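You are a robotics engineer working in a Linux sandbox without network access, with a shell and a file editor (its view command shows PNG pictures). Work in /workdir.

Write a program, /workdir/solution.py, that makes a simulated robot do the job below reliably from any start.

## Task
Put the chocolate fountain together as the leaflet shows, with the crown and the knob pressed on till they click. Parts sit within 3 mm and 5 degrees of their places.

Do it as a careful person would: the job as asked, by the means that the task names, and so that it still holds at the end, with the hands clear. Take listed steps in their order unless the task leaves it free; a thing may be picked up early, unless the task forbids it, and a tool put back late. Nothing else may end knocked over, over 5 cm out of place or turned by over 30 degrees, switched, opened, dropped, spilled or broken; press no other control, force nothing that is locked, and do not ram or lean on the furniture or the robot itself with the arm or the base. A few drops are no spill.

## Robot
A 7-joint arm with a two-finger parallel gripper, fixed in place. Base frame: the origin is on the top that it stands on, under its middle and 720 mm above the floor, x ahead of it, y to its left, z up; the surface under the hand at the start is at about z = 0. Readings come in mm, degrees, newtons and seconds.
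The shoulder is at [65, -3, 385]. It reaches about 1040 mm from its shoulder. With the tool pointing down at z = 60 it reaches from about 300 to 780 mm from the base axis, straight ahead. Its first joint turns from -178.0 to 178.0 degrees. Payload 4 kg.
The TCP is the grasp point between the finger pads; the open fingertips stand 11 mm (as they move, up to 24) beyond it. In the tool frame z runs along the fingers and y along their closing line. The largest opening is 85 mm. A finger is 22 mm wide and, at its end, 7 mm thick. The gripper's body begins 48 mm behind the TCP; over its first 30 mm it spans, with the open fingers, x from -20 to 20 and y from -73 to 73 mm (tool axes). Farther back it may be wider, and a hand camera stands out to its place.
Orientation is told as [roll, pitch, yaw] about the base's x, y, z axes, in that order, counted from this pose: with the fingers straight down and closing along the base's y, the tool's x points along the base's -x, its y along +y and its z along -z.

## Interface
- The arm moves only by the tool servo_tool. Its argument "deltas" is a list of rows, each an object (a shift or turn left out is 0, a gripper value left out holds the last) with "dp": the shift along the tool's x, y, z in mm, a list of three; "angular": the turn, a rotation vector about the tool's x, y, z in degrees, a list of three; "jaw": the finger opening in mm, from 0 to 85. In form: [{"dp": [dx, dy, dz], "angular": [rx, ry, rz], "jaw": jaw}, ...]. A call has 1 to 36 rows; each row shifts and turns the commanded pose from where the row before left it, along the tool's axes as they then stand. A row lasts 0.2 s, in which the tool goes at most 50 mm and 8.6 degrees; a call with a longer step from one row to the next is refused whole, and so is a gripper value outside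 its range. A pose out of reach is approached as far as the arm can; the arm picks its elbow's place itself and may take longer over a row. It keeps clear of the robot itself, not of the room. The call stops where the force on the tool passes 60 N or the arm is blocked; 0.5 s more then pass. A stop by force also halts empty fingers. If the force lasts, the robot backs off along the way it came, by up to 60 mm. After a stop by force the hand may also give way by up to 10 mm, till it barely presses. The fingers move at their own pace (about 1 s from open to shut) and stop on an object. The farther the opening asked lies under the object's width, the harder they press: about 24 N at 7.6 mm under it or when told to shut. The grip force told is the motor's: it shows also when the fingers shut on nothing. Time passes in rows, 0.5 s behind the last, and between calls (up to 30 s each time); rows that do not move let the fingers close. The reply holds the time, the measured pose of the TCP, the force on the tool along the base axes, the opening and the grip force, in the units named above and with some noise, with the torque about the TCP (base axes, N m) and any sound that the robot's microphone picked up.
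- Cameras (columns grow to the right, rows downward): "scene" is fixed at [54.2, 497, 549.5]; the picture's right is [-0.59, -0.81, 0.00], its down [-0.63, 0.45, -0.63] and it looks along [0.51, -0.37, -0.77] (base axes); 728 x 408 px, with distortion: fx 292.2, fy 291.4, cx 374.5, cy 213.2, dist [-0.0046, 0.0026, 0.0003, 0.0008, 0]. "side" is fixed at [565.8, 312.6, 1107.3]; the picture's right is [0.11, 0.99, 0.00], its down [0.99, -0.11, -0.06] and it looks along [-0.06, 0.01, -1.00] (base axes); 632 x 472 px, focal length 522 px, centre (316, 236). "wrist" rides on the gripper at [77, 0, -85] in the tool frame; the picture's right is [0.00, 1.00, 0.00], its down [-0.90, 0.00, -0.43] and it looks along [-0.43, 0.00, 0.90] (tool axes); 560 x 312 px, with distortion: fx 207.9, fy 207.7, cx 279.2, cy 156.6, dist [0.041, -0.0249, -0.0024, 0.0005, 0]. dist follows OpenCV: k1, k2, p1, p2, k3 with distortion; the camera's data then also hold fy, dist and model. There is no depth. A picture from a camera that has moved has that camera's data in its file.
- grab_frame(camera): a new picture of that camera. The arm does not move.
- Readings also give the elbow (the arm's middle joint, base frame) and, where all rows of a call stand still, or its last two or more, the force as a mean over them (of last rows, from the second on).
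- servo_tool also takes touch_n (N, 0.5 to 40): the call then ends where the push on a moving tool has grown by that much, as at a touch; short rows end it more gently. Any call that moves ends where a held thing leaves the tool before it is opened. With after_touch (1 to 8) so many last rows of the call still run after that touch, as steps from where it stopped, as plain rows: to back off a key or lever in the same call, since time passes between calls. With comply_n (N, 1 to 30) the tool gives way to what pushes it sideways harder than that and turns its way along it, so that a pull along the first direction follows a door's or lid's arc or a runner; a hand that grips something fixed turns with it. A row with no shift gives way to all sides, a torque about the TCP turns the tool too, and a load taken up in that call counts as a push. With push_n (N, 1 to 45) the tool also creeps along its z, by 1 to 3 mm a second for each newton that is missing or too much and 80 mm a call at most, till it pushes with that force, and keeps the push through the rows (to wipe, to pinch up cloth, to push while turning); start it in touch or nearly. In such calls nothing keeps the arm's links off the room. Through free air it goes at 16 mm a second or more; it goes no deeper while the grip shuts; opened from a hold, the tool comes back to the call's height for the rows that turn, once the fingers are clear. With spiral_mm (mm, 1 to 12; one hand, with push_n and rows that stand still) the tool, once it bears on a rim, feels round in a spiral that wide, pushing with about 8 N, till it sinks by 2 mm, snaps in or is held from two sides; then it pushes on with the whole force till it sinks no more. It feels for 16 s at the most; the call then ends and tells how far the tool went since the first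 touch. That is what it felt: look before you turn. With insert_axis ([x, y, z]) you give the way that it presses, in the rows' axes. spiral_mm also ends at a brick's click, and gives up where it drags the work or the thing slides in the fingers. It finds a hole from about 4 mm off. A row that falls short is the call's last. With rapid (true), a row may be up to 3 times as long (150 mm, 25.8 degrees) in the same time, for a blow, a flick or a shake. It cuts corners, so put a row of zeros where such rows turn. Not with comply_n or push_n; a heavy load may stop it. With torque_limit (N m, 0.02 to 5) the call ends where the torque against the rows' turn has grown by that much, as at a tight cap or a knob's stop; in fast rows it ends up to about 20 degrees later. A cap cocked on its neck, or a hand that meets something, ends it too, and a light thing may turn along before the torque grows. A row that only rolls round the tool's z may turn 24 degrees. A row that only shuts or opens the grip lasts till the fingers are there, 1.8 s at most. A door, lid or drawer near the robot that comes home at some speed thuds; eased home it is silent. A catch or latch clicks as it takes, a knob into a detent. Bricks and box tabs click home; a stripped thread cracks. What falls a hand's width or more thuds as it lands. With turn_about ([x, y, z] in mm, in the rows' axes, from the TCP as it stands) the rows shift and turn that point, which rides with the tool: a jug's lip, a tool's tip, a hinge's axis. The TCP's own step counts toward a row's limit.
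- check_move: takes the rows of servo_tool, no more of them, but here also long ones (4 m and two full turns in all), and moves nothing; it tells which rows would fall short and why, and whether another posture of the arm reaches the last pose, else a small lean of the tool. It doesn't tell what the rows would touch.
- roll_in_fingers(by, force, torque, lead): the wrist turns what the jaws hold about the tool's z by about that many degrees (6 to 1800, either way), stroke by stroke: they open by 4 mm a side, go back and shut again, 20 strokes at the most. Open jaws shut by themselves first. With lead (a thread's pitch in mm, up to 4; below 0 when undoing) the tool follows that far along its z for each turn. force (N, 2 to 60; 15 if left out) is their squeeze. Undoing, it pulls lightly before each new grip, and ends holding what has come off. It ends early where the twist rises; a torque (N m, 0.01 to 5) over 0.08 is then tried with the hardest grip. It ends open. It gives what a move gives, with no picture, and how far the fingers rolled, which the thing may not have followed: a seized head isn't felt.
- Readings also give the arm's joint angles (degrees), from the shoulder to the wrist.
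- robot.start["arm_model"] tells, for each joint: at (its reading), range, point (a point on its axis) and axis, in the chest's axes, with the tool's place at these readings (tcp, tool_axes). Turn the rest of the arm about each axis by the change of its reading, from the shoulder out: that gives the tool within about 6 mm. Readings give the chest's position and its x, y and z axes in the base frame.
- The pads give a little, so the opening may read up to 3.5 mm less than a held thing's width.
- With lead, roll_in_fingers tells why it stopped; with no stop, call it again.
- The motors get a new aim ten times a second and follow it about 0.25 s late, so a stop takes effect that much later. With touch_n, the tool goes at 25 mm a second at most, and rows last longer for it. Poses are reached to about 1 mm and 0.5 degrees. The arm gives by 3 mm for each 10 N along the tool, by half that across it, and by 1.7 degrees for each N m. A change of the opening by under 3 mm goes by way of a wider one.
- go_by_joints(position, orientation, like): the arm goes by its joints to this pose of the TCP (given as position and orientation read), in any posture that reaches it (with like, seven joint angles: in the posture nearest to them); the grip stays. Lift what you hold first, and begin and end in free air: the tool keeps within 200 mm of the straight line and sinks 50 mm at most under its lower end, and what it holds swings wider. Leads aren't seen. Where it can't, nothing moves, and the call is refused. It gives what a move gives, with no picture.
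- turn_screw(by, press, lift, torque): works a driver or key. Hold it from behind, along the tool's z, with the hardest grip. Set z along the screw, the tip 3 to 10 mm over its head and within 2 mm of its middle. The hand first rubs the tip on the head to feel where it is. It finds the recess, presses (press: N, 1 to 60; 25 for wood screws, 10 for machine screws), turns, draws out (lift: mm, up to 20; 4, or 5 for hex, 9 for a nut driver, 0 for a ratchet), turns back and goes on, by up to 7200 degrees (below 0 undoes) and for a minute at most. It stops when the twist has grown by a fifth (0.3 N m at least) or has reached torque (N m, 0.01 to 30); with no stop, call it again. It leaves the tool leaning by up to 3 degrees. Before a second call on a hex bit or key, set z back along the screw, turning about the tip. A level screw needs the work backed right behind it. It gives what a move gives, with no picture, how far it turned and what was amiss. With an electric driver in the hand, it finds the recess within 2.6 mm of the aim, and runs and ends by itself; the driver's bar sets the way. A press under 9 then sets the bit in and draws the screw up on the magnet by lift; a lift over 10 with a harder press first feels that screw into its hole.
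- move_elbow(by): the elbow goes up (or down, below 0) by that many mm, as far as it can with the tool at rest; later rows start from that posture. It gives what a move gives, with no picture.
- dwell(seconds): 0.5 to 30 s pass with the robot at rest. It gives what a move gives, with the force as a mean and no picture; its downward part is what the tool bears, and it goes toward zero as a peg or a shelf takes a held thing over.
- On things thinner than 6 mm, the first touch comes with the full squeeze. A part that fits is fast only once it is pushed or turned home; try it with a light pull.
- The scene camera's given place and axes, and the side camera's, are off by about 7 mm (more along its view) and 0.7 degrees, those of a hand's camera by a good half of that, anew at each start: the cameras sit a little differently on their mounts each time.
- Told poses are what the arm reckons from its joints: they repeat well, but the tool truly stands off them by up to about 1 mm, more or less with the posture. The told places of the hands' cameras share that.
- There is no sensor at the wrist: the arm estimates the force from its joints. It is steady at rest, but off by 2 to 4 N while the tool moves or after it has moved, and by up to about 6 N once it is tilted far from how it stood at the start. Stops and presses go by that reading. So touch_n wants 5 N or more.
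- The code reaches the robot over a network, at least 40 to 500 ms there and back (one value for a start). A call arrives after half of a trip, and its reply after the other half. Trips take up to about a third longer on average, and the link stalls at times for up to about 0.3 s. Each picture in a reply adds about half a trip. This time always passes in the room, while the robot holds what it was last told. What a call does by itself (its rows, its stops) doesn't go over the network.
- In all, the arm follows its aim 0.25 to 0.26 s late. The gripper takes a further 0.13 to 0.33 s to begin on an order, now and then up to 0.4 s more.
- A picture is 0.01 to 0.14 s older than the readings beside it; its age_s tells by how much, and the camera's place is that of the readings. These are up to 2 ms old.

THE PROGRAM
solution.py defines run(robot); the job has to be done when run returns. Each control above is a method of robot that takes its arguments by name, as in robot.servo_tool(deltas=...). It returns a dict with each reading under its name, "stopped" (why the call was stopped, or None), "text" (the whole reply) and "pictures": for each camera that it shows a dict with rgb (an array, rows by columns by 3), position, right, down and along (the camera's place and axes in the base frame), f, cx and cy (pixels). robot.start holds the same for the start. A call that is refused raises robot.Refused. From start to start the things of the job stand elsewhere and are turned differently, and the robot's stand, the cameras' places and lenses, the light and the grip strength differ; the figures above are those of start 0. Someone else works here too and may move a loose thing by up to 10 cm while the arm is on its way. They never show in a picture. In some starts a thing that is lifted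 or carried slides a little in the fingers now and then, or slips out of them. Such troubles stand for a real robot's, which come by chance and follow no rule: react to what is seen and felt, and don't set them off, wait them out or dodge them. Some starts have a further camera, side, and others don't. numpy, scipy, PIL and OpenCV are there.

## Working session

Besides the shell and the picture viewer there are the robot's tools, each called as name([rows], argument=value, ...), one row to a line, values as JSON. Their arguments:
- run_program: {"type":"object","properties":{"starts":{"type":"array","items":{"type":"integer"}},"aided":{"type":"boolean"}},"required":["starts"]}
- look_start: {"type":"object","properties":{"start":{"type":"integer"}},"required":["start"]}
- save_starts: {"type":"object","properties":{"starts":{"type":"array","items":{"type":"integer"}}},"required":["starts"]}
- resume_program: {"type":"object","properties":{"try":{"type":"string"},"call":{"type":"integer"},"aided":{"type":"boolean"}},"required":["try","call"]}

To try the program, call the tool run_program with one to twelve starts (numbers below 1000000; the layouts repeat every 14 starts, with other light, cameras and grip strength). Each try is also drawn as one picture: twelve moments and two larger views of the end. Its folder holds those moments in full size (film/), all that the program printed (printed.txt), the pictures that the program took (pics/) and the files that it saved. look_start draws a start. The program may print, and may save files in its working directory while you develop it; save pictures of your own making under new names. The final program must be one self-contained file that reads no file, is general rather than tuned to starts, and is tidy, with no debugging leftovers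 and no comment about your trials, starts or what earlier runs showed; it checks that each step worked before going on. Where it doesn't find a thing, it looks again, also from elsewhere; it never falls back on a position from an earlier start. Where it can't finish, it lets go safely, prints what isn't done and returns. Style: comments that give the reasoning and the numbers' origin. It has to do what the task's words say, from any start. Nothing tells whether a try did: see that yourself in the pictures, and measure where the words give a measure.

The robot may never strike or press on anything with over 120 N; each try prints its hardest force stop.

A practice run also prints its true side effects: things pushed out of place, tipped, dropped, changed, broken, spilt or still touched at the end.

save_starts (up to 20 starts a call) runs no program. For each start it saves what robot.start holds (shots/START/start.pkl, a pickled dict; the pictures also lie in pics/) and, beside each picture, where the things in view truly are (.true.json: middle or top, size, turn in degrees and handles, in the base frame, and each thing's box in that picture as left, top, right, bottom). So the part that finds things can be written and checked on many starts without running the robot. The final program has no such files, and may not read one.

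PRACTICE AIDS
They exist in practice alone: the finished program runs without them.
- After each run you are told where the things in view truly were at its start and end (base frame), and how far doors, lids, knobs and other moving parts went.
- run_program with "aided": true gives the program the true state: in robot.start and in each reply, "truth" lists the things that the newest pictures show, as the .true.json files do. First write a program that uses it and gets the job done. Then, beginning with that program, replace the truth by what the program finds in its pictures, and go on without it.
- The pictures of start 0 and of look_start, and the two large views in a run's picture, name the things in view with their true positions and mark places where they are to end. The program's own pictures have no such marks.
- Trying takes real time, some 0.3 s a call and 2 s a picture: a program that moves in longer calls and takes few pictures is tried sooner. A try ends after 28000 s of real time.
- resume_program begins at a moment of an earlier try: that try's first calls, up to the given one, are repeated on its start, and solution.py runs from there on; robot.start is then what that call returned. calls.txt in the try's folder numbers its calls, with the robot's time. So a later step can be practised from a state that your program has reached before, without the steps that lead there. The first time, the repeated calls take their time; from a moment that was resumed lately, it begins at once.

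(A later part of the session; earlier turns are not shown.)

```bash
cd /workdir && ls runs/043_start251 && ls runs/043_start251/pics | wc -l && ls runs/043_start253/pics | wc -l && cat dev/pp.py && cat runs/043_start251/calls.txt | awk 'NR>100' | cut -c1-110 | grep -n -v servo_tool | head -150; nproc
```

```text
calls.txt
film
film.png
pics
printed.txt
solution.py
264
264
import sys,glob,os,cv2,numpy as np,json
d,a,b=sys.argv[1],int(sys.argv[2]),int(sys.argv[3]); s=float(sys.argv[4]) if len(sys.argv)>4 else 1
fs=sorted(glob.glob(f'/workdir/runs/{d}/pics/*_wrist.png'),key=lambda f:int(os.path.basename(f).split('_')[0]))
ims=[]
for f in fs:
    n=int(os.path.basename(f).split('_')[0])
    if a<=n<=b:
        im=(255*(cv2.imread(f)/255.)**0.75).astype(np.uint8)[::-1,::-1].copy(); im=cv2.resize(im,None,fx=s,fy=s,interpolation=cv2.INTER_CUBIC)
        j=json.load(open(f[:-3]+'json')); j=j.get('camera_data',j)
        cv2.putText(im,f"{n} {np.round(j['position']).astype(int).tolist()}",(4,16),0,0.5,(0,255,255),1); ims.append(im)
k=max(1,int(1700//ims[0].shape[1]))
while len(ims)%k: ims.append(ims[0]*0)
cv2.imwrite('/workdir/v/a.png',np.vstack([np.hstack(ims[i:i+k]) for i in range(0,len(ims),k)]))
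print(len(ims))
2:102 230.7 s check_move
8:108 241.3 s grab_frame
10:110 244.5 s grab_frame
20:120 261.0 s grab_frame
26:126 271.9 s go_by_joints
27:127 272.2 s check_move
29:129 276.1 s grab_frame
31:131 278.0 s grab_frame
34:134 282.6 s grab_frame
37:137 288.1 s check_move
41:141 297.2 s go_by_joints
43:143 299.7 s grab_frame
45:145 302.8 s grab_frame
47:147 305.0 s grab_frame
49:149 307.0 s grab_frame
50:150 337.4 s check_move
53:153 344.2 s grab_frame
57:157 352.5 s grab_frame
58:158 361.5 s check_move
62:162 370.9 s grab_frame
66:166 381.2 s grab_frame
69:169 394.2 s grab_frame
71:171 396.7 s grab_frame
73:173 399.0 s grab_frame
75:175 401.3 s grab_frame
77:177 403.5 s grab_frame
79:179 405.5 s grab_frame
80:180 435.9 s check_move
83:183 439.4 s grab_frame
87:187 443.6 s grab_frame
88:188 447.9 s check_move
91:191 451.4 s grab_frame
94:194 456.1 s grab_frame
95:195 463.3 s check_move
99:199 469.0 s grab_frame
103:203 474.1 s grab_frame
106:206 484.3 s grab_frame
108:208 486.5 s grab_frame
110:210 489.5 s grab_frame
112:212 491.8 s grab_frame
114:214 493.8 s grab_frame
116:216 495.8 s grab_frame
117:217 526.2 s check_move
120:220 535.3 s grab_frame
124:224 544.1 s grab_frame
125:225 554.4 s check_move
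129:229 562.3 s grab_frame
133:233 566.4 s grab_frame
134:234 570.7 s check_move
138:238 579.6 s grab_frame
142:242 588.3 s grab_frame
144:244 601.9 s go_by_joints
146:246 604.4 s grab_frame
148:248 607.6 s grab_frame
150:250 609.6 s grab_frame
152:252 611.6 s grab_frame
153:253 642.0 s check_move
156:256 648.9 s grab_frame
160:260 657.2 s grab_frame
161:261 673.6 s check_move
165:265 681.9 s grab_frame
169:269 690.3 s grab_frame
172:272 703.3 s grab_frame
174:274 705.7 s grab_frame
176:276 707.9 s grab_frame
178:278 710.2 s grab_frame
180:280 712.2 s grab_frame
182:282 714.3 s grab_frame
183:283 744.7 s check_move
186:286 747.9 s grab_frame
190:290 751.9 s grab_frame
191:291 756.9 s check_move
195:295 761.6 s grab_frame
199:299 766.5 s grab_frame
200:300 771.3 s check_move
204:304 780.1 s grab_frame
208:308 788.5 s grab_frame
211:311 806.2 s grab_frame
213:313 808.6 s grab_frame
215:315 811.0 s grab_frame
217:317 813.3 s grab_frame
219:319 816.1 s grab_frame
221:321 818.1 s grab_frame
222:322 848.5 s check_move
225:325 857.5 s grab_frame
229:329 866.0 s grab_frame
230:330 875.8 s check_move
234:334 883.6 s grab_frame
238:338 890.0 s grab_frame
239:339 893.9 s check_move
241:341 898.7 s go_by_joints
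243:343 901.2 s grab_frame
245:345 904.4 s grab_frame
247:347 906.4 s grab_frame
249:349 908.6 s grab_frame
250:350 939.0 s check_move
253:353 946.3 s grab_frame
257:357 956.4 s grab_frame
258:358 964.8 s check_move
262:362 974.0 s grab_frame
266:366 982.4 s grab_frame
269:369 995.3 s grab_frame
271:371 997.6 s grab_frame
273:373 999.9 s grab_frame
275:375 1002.3 s grab_frame
277:377 1004.4 s grab_frame
279:379 1006.4 s grab_frame
280:380 1036.8 s check_move
282:382 1039.7 s grab_frame
285:385 1044.8 s grab_frame
286:386 1052.4 s check_move
290:390 1057.6 s grab_frame
294:394 1062.0 s grab_frame
295:395 1067.0 s check_move
299:399 1075.7 s grab_frame
303:403 1084.7 s grab_frame
306:406 1097.2 s grab_frame
308:408 1100.2 s grab_frame
310:410 1102.5 s grab_frame
312:412 1104.7 s grab_frame
314:414 1106.7 s grab_frame
316:416 1108.7 s grab_frame
317:417 1139.2 s check_move
320:420 1148.1 s grab_frame
324:424 1157.0 s grab_frame
325:425 1165.9 s check_move
329:429 1173.6 s grab_frame
333:433 1177.7 s grab_frame
334:434 1181.9 s check_move
338:438 1186.9 s grab_frame
342:442 1194.3 s grab_frame
344:444 1208.2 s go_by_joints
345:445 1208.6 s check_move
347:447 1210.8 s grab_frame
349:449 1213.6 s grab_frame
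352:452 1218.0 s grab_frame
355:455 1222.9 s check_move
2
```

View /workdir/runs/043_start251/film.png

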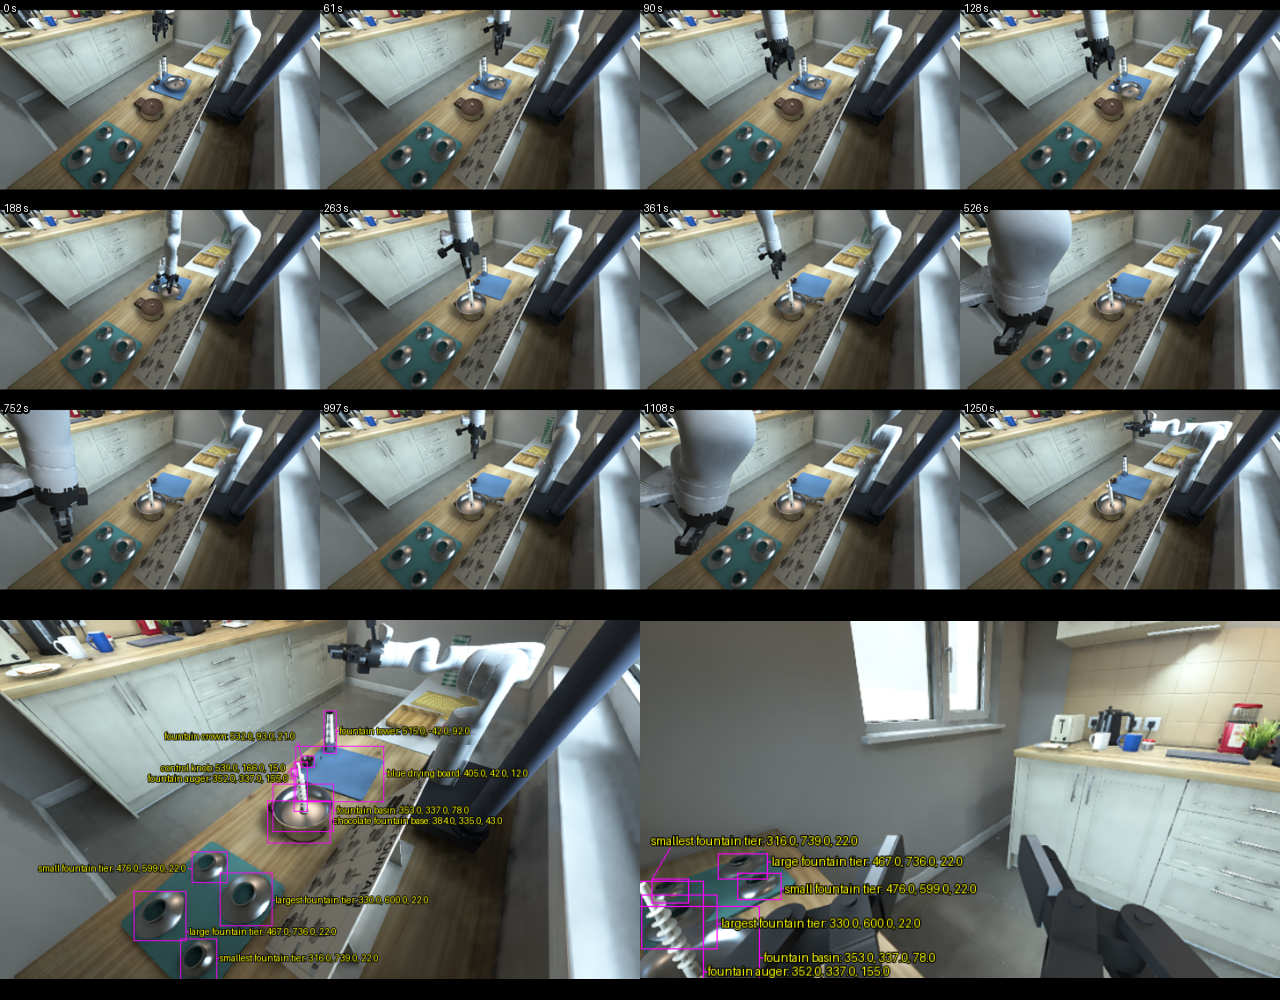

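View /workdir/runs/043_start253/film.png

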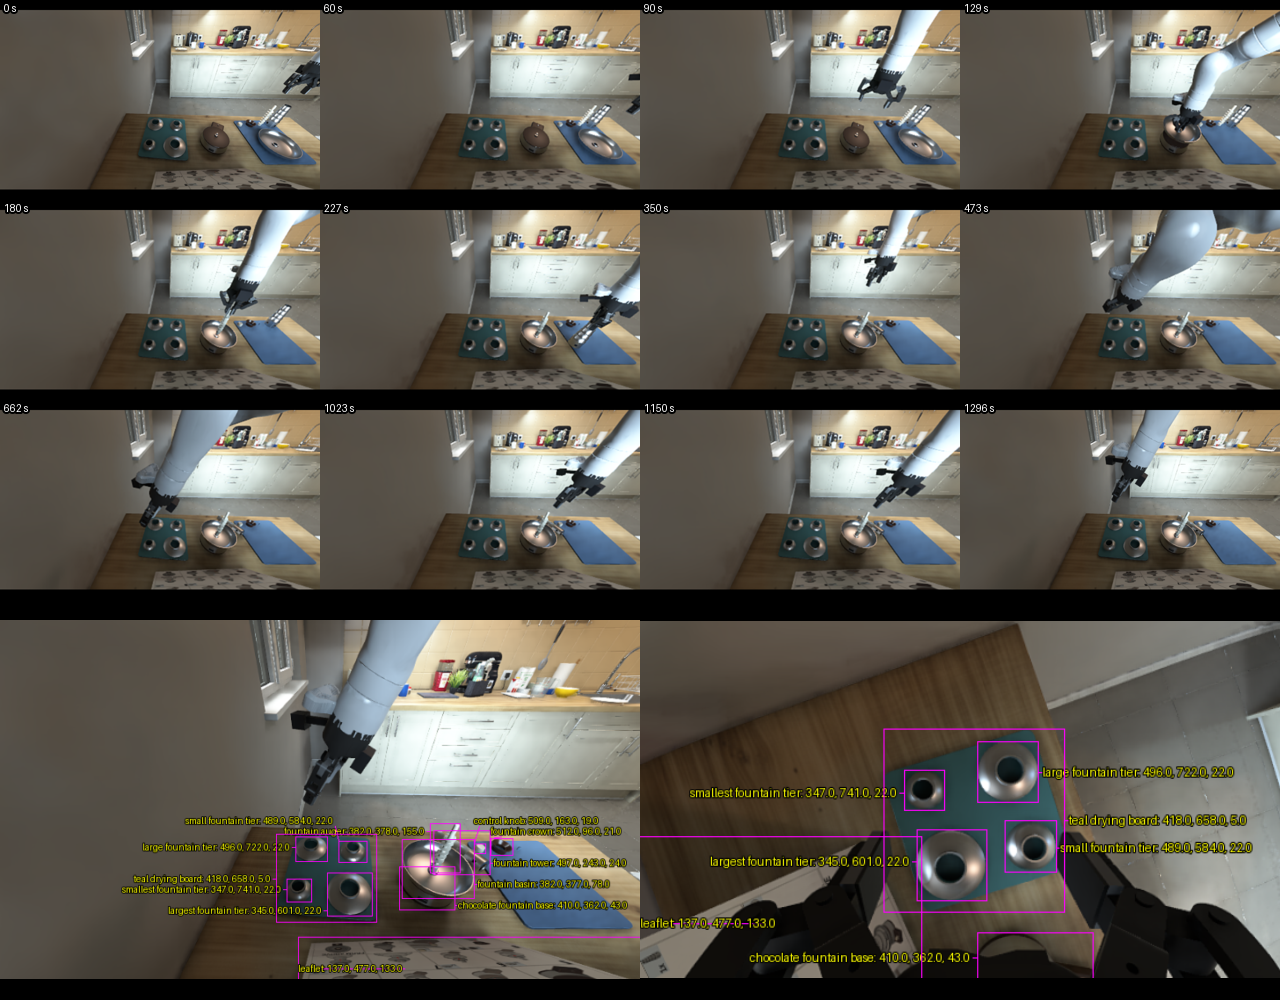

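```bash
cd /workdir && sed -n 1326,1375p solution.py
```

```text
        return cost

    def choose_way(self, name):
        """The way of taking a part that leaves most room and is within reach."""
        pose = self.scene.loose[name]

        def cost(way):
            grip = way.grip(pose)
            total = way.cost + self.effort(grip, way.width + PLAY, name)
            # Much the same grip would fail for the same reason. It weighs like a neighbour that almost touches.
            total += 300 * sum(np.linalg.norm(grip.p - old.p) < 25 and np.linalg.norm(turn_from(old.R, grip.R)) < 35
                               for old in self.tried)
            if name == 'auger' and not way.past:
                in_hand = grip.inverse() * pose
                total += min(self.placing_cost(name, in_hand, a) for a in self.placing_azimuths(name, way))
            return total

        for way in sorted(ways_to_take(name, pose), key=cost)[:12]:
            grip = way.grip(pose)
            # The blocks round the hand are up to 10 mm too large, which is a crowding of 900.
            if self.scene.crowding(grip, way.width + PLAY, name) < 900 and self.arm.reaches(self.route(grip) + [grip]):
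                return way
        raise Impasse(f'the {name} is out of reach')

    def approach(self, name, way, first):
        """Bring the open fingers round a part in three stages. False as soon as a look shows that something moved."""
        arm, scene = self.arm, self.scene

        def grip(back=0):
            return backed_off(way.grip(scene.loose[name]), back)

        self.travel(grip(50), jaw=85)
        # Only the two tall parts could have been moved into the hand's way down.
        tall = [n for n in TALL if n in scene.loose and (n == name or first)]
        pictures = [arm.look()] if tall else []
        if any((n == name or scene.in_plain_view(n, pictures[0])) and self.has_moved(n, pictures) for n in tall):
            return False
        self.move(grip(50), jaw=way.width + PLAY)
        pictures = [arm.look()]
        if self.has_moved(name, pictures):
            return False
        near = self.feel(grip(12), pace=10, touch=BUMP)
        if not (near and self.feel(grip(), pace=5, touch=BUMP)):
            # Beside a board, a finger may come down on its edge. Then a grip from just above that has to do.
            on_edge = near and grip()(UP * fingertip(way.width))[2] < BOARD
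            self.move(backed_off(arm.tool, 2 if on_edge else 30))
            if on_edge:
                return True
            raise Trouble(f'the hand met something on its way to the {name}')
        if self.has_moved(name, pictures + [arm.look()]):
```

```bash
cd /workdir && ls runs/043_start251/pics | head -5; ls runs/043_start251/pics/*wrist.png | xargs -n1 basename | tr '\n' ' ' | sed 's/_wrist.png//g'; echo; ls runs/043_start253/pics/*wrist.png | xargs -n1 basename | tr '\n' ' ' | sed 's/_wrist.png//g'; echo;  cat dev/lying.py | head -80; cat dev/fallen.py | head -60; cat dev/bench.py | head -80; grep -n -v servo_tool runs/043_start253/calls.txt | sed -n 28,60p
```

```text
000_scene.json
000_scene.png
000_side.json
000_side.png
000_wrist.json
000 005 008 010 013 015 020 026 032 038 044 046 050 064 068 070 072 078 083 089 091 094 104 113 118 120 124 134 136 147 157 160 163 173 175 177 179 184 188 194 199 202 204 206 209 211 213 218 222 226 229 235 239 242 244 247 249 251 253 258 262 268 272 277 282 286 288 290 292 297 301 307 311 314 316 318 320 322 325 329 334 339 343 348 352 356 358 360 362 364 366 371 375 380 384 390 392 394 396 401 405 410 414 417 420 422 424 426 428 431 434 440 444 449 453 456 458 460 462 464 467 471 475 481 485 490 494 499 501 504 
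000 005 008 010 013 015 020 026 032 038 044 047 050 062 071 077 080 083 094 096 108 118 120 124 135 138 140 142 147 152 158 162 168 172 176 178 180 182 184 186 191 195 200 205 208 210 212 214 217 219 224 228 232 234 237 239 244 248 254 258 264 268 271 273 275 277 280 282 287 291 294 296 298 300 302 304 309 311 313 315 320 324 329 333 339 343 348 350 352 354 359 363 368 370 372 374 379 383 388 390 392 394 399 403 406 408 410 412 414 416 421 425 430 434 439 441 443 445 450 454 457 459 462 464 466 468 472 476 482 486 
exec(open('/workdir/dev/dv.py').read()); import re,time
def scene_of(m):
    s=Scene(); s.base=Pose(*m['base']); s.built=list(m['built']); s.loose={n:Pose(*p) for n,p in m['loose'].items()}; return s
for st in sys.argv[1].split(','):
    d='018_start'+st; R=Run(d); looks=[]; k=0; seen=[]
    for l in open(R.d+'/log.txt'):
        if l.startswith(('LOOK_FOR','PICKED')): looks=[]
        m=re.match(r'\s+#(\d+) LOOK',l)
        if m: looks.append(int(m[1]))
        if l.startswith('CANDIDATES auger') and looks:
            P=[R[n] for n in looks]; looks=[]
            t=[p.truth.get('fountain auger') for p in P]; t=[x for x in t if x]
            if not t or t[0]['centre'][2]<0 or len(P)>3: continue
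            c=np.array(t[0]['centre']); key=(len(P),tuple(np.round(c/20)))
            if seen.count(key)>=(1 if len(P)==3 else 2): continue
            seen.append(key)
            s=scene_of(P[0].m); g=s.loose['auger']; mid=g(SHAPES['auger'].middle)[:2] if len(P)==2 else g.p[:2]; w=20 if len(P)==2 else 140
            C=s.candidates('auger',P,(mid-w,mid+w),g)
            print(st,P[0].name[-3:],len(P),'guess',np.round(g(SHAPES['auger'].middle)-c).astype(int).tolist(),'|',[(np.round(p(SHAPES['auger'].middle)-c).astype(int).tolist(),round(azimuth_of(p.axis)),round(float(m),2)) for m,p in C],flush=True)
exec(open('/workdir/dev/dv.py').read()); import time
def scene_of(m):
    s=Scene(); s.base=Pose(*m['base']); s.built=list(m['built']); s.loose={n:Pose(*p) for n,p in m['loose'].items()}; return s
for f in sorted(glob.glob('/workdir/runs/013_*/drops.pkl')):
    R=Run(os.path.dirname(f))
    for d in pickle.load(open(f,'rb')):
        t=d['truth']
        if not t or t['centre'][2]<0 or not any(k in d['name'] for k in sys.argv[1].split(',')): continue
        if len(sys.argv)>2 and not eval(sys.argv[2]): continue
        P=[R[n] for n in d['more'] or d['views']]; s=scene_of(P[0].m); near=np.array(t['centre'][:2]) if d['more'] else d['near'][:2]
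        if not os.environ.get('RAW'):
            n0=(d['more'] or d['views'])[0]; C=[]
            for n,m in R.by.items():
                tt=[x for x in m['truth'] if x['name']==t['name']]
                if n>n0 and tt and np.linalg.norm(np.array(tt[0]['centre'])-t['centre'])<1.5 and m['tool'][0][2]>240 and not m['held']:
                    Q=R[n]; b=flat_distance(Q.camera.p,P[0].camera.p)
                    if 70<b<260: C.append((abs(b-140),Q))
            C=[c[1] for c in sorted(C,key=lambda c:c[0])]
            if not C: C=[P[1]]
            far=[c for c in C if flat_distance(c.camera.p,C[0].camera.p)>60]
            P=[P[0],C[0]]+far[:1]
        t0=time.time(); M=[]
        om=Scene.merit
        def mm(self,n,f):
            r=om(self,n,f); M.append((r,f)); return r
        Scene.merit=mm
        s.loose[d["name"]]=Pose([*near,8]); C=s.candidates(d["name"],P,(near-140,near+140)); Scene.merit=om; mid=SHAPES[d["name"]].middle
        print(f.split('/')[-2][4:],d['name'],'true tilt',t['tilt'],len(P),'|',[(np.round(p(mid)-t['centre']).astype(int).tolist(),round(tilt_of(p)),round(float(m),2)) for m,p in C],f'{time.time()-t0:.0f}s',flush=True)
exec(open('/workdir/dev/dv.py').read())
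import collections
gains=eval(sys.argv[1]); runs=sys.argv[2].split(','); out=[]
rng=np.random.default_rng(0)
for d in runs:
    r=Run(d)
    for n in list(r.by)[:62]:
        m=r.by[n]; s=Scene(); s.built=list(m['built']); s.loose={k:Pose(*p) for k,p in m['loose'].items()}
        s.base=m['base'] and Pose(*m['base']); s.held=m['held']; s.in_hand=m['in_hand'] and Pose(*m['in_hand'])
        Ps={}
        for g in gains:
            COLOUR_GAIN=g; Ps[g]=r[n]
        P=Ps[gains[0]]
        for name in TN:
            t=truth_pose(P,name)
            if t is None or P.truth[TN[name]]['tilt']>2: continue
            dist=np.linalg.norm(t.p-P.camera.p)
            state='held' if name==s.held else 'built' if name in s.built or name=='base' else 'far' if dist>280 else 'near'
            if name=='base' and 'basin' in s.built and dist>300: continue
            if state=='built' and name not in ('base','basin','tower') and name!=s.built[-1]: continue
            if state in('far','near') and angle_between(t.p-P.camera.p,P.camera.axis)>30: continue
            if state=='near' and flat_distance(t.p,P.tool.p)<30 and t.p[2]>20: state='verify'
            if state=='built' and flat_distance(t.p,P.tool.p)>130: continue
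            off=t.shifted(rng.uniform(15,60)*heading(rng.uniform(0,360)))
            row=[]
            for g in gains:
                f=s.fit(name,t,[Ps[g]],freedom((1.5,1.5,1 if state=='held' else 0.5)))
                if f.count<15 or (f.share<0.5 and state!='built'): break
                ff=s.fit(name,off,[Ps[g]],freedom((3,3,0.5)))
                row.append((f.quality,ff.quality if ff.count>15 and ff.share>.3 else np.nan,*(f.pose.p-t.p)))
            if len(row)==len(gains): out.append((name,state,d,n,np.array(row)))
pickle.dump(out,open(sys.argv[3],'wb'))
91:91 206.6 s go_by_joints
92:92 207.0 s check_move
94:94 210.3 s grab_frame
96:96 212.6 s grab_frame
99:99 217.2 s grab_frame
102:102 222.4 s check_move
107:107 235.7 s go_by_joints
109:109 238.8 s grab_frame
111:111 242.0 s grab_frame
113:113 244.2 s grab_frame
115:115 246.4 s grab_frame
116:116 276.9 s check_move
119:119 284.0 s grab_frame
123:123 292.7 s grab_frame
124:124 300.3 s check_move
128:128 308.3 s grab_frame
132:132 316.6 s grab_frame
133:133 323.3 s check_move
137:137 331.7 s grab_frame
141:141 340.3 s grab_frame
144:144 352.6 s grab_frame
146:146 355.1 s grab_frame
148:148 358.2 s grab_frame
150:150 360.5 s grab_frame
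152:152 362.6 s grab_frame
154:154 364.8 s grab_frame
155:155 395.2 s check_move
158:158 399.5 s grab_frame
162:162 404.2 s grab_frame
163:163 408.6 s check_move
167:167 414.3 s grab_frame
171:171 419.9 s grab_frame
174:174 430.4 s grab_frame
```

```bash
cd /workdir && python3 dev/pp.py 043_start251 175 199 && cp v/a.png v/b.png && python3 dev/pp.py 043_start253 138 172; cat dev/dv.py; cat runs/043_start253/pics/138_wrist.json; cat dev/hard.py | head -40; ls runs | cut -c1-3 | sort | uniq -c | tr '\n' ' '
```

```text
9
9
import pickle, glob, sys, os
for _f in sorted(glob.glob('/workdir/src/p[1-6]*.py')): exec(compile(open(_f).read(), _f, 'exec'))
E0 = np.array([0.84,-2.34,1.59,-0.16,0.38,0.08])
def load(f, mount=np.zeros(6), w=None):
    d = pickle.load(open(f, 'rb'))
    pic = d['pic']
    if 'p' in d and 'R' in d: tool = Pose(d['p'], d['R'])
    else:
        M = np.array([pic['right'], pic['down'], pic['along']]).T
        Mt = np.array([[0,1,0],[-0.9,0,-0.43],[-0.43,0,0.9]]).T; Mt/=np.linalg.norm(Mt,axis=0)
        R = M@Mt.T; tool = Pose(pic['position']-R@[76.7,-0.2,-83.7], R)
    P = Picture(pic, tool, w or d.get('w') or 85, mount); P.raw = pic['rgb']; P.truth = {t['name']: t for t in d.get('truth') or []}; P.name = f.split('/')[-1][:-4]
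    return P
def show(P, traces=(), s=3, crop=None, mask=True, g=0.7, poses=None):
    im = cv2.resize((255*(P.raw[:,:,::-1]/255.)**g).astype(np.uint8), None, fx=s, fy=s, interpolation=cv2.INTER_CUBIC)
    if mask:
        m = cv2.resize(P.free, None, fx=s, fy=s, interpolation=cv2.INTER_NEAREST)
        cs,_ = cv2.findContours(m, cv2.RETR_LIST, cv2.CHAIN_APPROX_SIMPLE); cv2.drawContours(im, cs, -1, (0,200,255), 1)
    for t in traces:
        if not len(t.uv): continue
        off, m = t.match(np.zeros(len(t.uv)), 1.0)
        for (u,v),o,mm in zip(t.uv,off,m):
            cv2.circle(im, (int(((u+.5)*s-.5)*16), int(((v+.5)*s-.5)*16)), 20, (0,255,0) if mm>0.3 and abs(o)<0.8 else (0,0,255), -1, cv2.LINE_AA, 4)
    if crop == 'auto' and any(len(t.uv) for t in traces):
        uv = np.concatenate([t.uv for t in traces]); a = np.maximum(uv.min(0)-10,0).astype(int); b = (uv.max(0)+10).astype(int)
        im = im[a[1]*s:b[1]*s, a[0]*s:b[0]*s]
    im = im[::-1, ::-1].copy(); cv2.putText(im, P.name, (4,14), 0, 0.5, (0,255,255), 1)
    return im
def hcat(ims):
    h = max(i.shape[0] for i in ims); return np.hstack([np.pad(i, ((0, h - i.shape[0]), (0, 4), (0, 0))) for i in ims])
def vcat(ims):
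    w = max(i.shape[1] for i in ims); return np.vstack([np.pad(i, ((0, 4), (0, w - i.shape[1]), (0, 0))) for i in ims])
def sheet(ims, out, W=1900):
    rows=[]; cur=[]
    for i in ims:
        if cur and sum(c.shape[1]+4 for c in cur)+i.shape[1] > W: rows.append(hcat(cur)); cur=[]
        cur.append(i)
    rows.append(hcat(cur)); cv2.imwrite(out, vcat(rows))
TN = {'base':'chocolate fountain base','basin':'fountain basin','auger':'fountain auger','tower':'fountain tower','largest tier':'largest fountain tier','large tier':'large fountain tier','small tier':'small fountain tier','smallest tier':'smallest fountain tier','crown':'fountain crown','knob':'control knob'}
def truth_pose(P, n):
    t = P.truth.get(TN[n])
    if not t: return None
    c = np.array(t['centre'], float); c[2] = t['foot_top_z'][0]-1.0
    if n == 'base': c -= 32*heading(t['yaw']-90); c[2]=0; return Pose(c,turn(UP*(t['yaw']-90)))
    return Pose(c)
import json
class Run:
    """Pictures of a logged run, by call number."""
    def __init__(s, d):
        s.d = d if d.startswith('/') else '/workdir/runs/' + d
        s.meta = pickle.load(open(s.d + '/meta.pkl', 'rb'))
        files = sorted(f for f in glob.glob(s.d + '/pics/*_wrist.png') if not f.endswith('000_wrist.png'))
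        files.sort(key=lambda f: int(os.path.basename(f).split('_')[0]))
        pass
        s.files = {m['n']: f for m, f in zip(s.meta, files)}; s.by = {m['n']: m for m in s.meta}
        s.mount = s.meta[-1]['mount']
    def __getitem__(s, n):
        m = s.by[n]; f = s.files[n]; pic = json.load(open(f[:-3] + 'json'))
        pic = pic.get('camera_data', pic); pic['rgb'] = cv2.imread(f)[:, :, ::-1].copy()
        P = Picture(pic, Pose(*m['tool']), m['w'], s.mount); P.raw = pic['rgb']; P.truth = {t['name']: t for t in m['truth']}; P.name = f'{os.path.basename(s.d)} {n}'; P.m = m
        return P
{"position": [504.3, 135.1, 374.0], "right": [0.5112, -0.8594, -0.0011], "down": [-0.828, -0.4929, 0.2674], "along": [-0.2303, -0.1358, -0.9636], "f": 207.9, "cx": 279.2, "cy": 156.6, "fy": 207.7, "dist": [0.041, -0.0249, -0.0024, 0.0005, 0], "model": "radial", "age_s": 0.117}

# ---- practice: put parts into awkward poses on purpose
_rng = None; _todo = {}; _install = Job.install; _parts = []
def _spot(s, R, place, low):
    pts = s.load() @ R.T
    pose = Pose(np.r_[place, low] - [*pts.mean(0)[:2], pts[:, 2].min()], R)
    return s.raised(pose, 25) if pose(HAND_BODY)[:, 2].min() < 25 else pose
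def _inst(s):
    arm, scene, name = s.arm, s.scene, s.scene.held
    if name not in _todo: return _install(s)
    how = _todo.pop(name)
    if how == 'knock':
        az = min(AZIMUTHS, key=lambda a: s.placing_cost(name, scene.in_hand, a)); d = heading(_rng.uniform(0, 360))
        pose = s.over_seat(az, 130, -50 * d); s.follow(s.route(pose), 30); arm.go(pose, pace=20)
        arm.go(s.over_seat(az, 130, 25 * d), pace=12); arm.robot.dwell(seconds=1)
        if _rng.random() < 0.5:
            arm.go(s.over_seat(az, 50, 25 * d), pace=12, touch=7)
            scene.loose[name], scene.held = Pose([*(arm.tool * scene.in_hand).p[:2], BOARD]), None
            arm.grip(85); arm.robot.dwell(seconds=2); arm.go(arm.tool.shifted(UP * 80), pace=15)
        raise Trouble('knocked')
    for k in range(4000):
        lean = -85 if name in TIERS else _rng.uniform(-30, 80)
        if how == 'leaflet': place, low = [_rng.uniform(262, 290), _rng.uniform(230, 480)], 60
        elif how == 'base': place, low = (scene.base.p + _rng.uniform(115, 130) * heading(_rng.uniform(0, 360)))[:2], 110
        elif how == 'basin': place, low = (scene.base.p + 55 * heading(_rng.uniform(0, 360)))[:2], 110
        else: place, low = [_rng.uniform(320, 520), _rng.uniform(60, 680)], 35
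        pose = _spot(s, hand(_rng.uniform(-150, 210), lean), place, low + k / 30)
        if scene.crowding(pose, 85, load=s.load()) + scene.crowding(pose.shifted(UP * 30), 85, load=s.load()) + strain(pose) + strain(s.raised(pose)) < 15 + k / 30 and arm.reaches(s.route(pose) + [pose]): break
    s.follow(s.route(pose), 30); arm.go(pose, pace=20)
    scene.loose[name], scene.held = Pose([*place, BOARD]), None
    arm.grip(85); arm.robot.dwell(seconds=2); s.move(arm.tool.shifted(UP * 60), pace=15)
    raise Trouble('dropped ' + how)
_run0 = Job.run
def _practice(s):
    global _rng
    _rng = np.random.default_rng(int(abs(s.arm.robot.start['pictures']['scene']['position'][0]) * 1000))
    t = TIERS[_rng.integers(4)]; _todo[t] = 'open'
    _todo['crown'] = ['leaflet', 'base', 'basin'][_rng.integers(3)]
    if _rng.random() < 0.6: _todo['tower'] = 'knock'
      1 002       1 003       1 004       1 005       1 006       1 007       3 008      12 009       3 010       4 011      12 012      12 013       4 014      10 015      12 016      12 017      10 018      12 019      12 020      12 021       6 022      12 023       1 024       1 025       1 026       1 027       1 028       1 029       8 030       1 031       1 032       1 033       1 034      12 035       8 036       4 037       6 038      12 039      12 040       4 041       4 042      12 043 
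```

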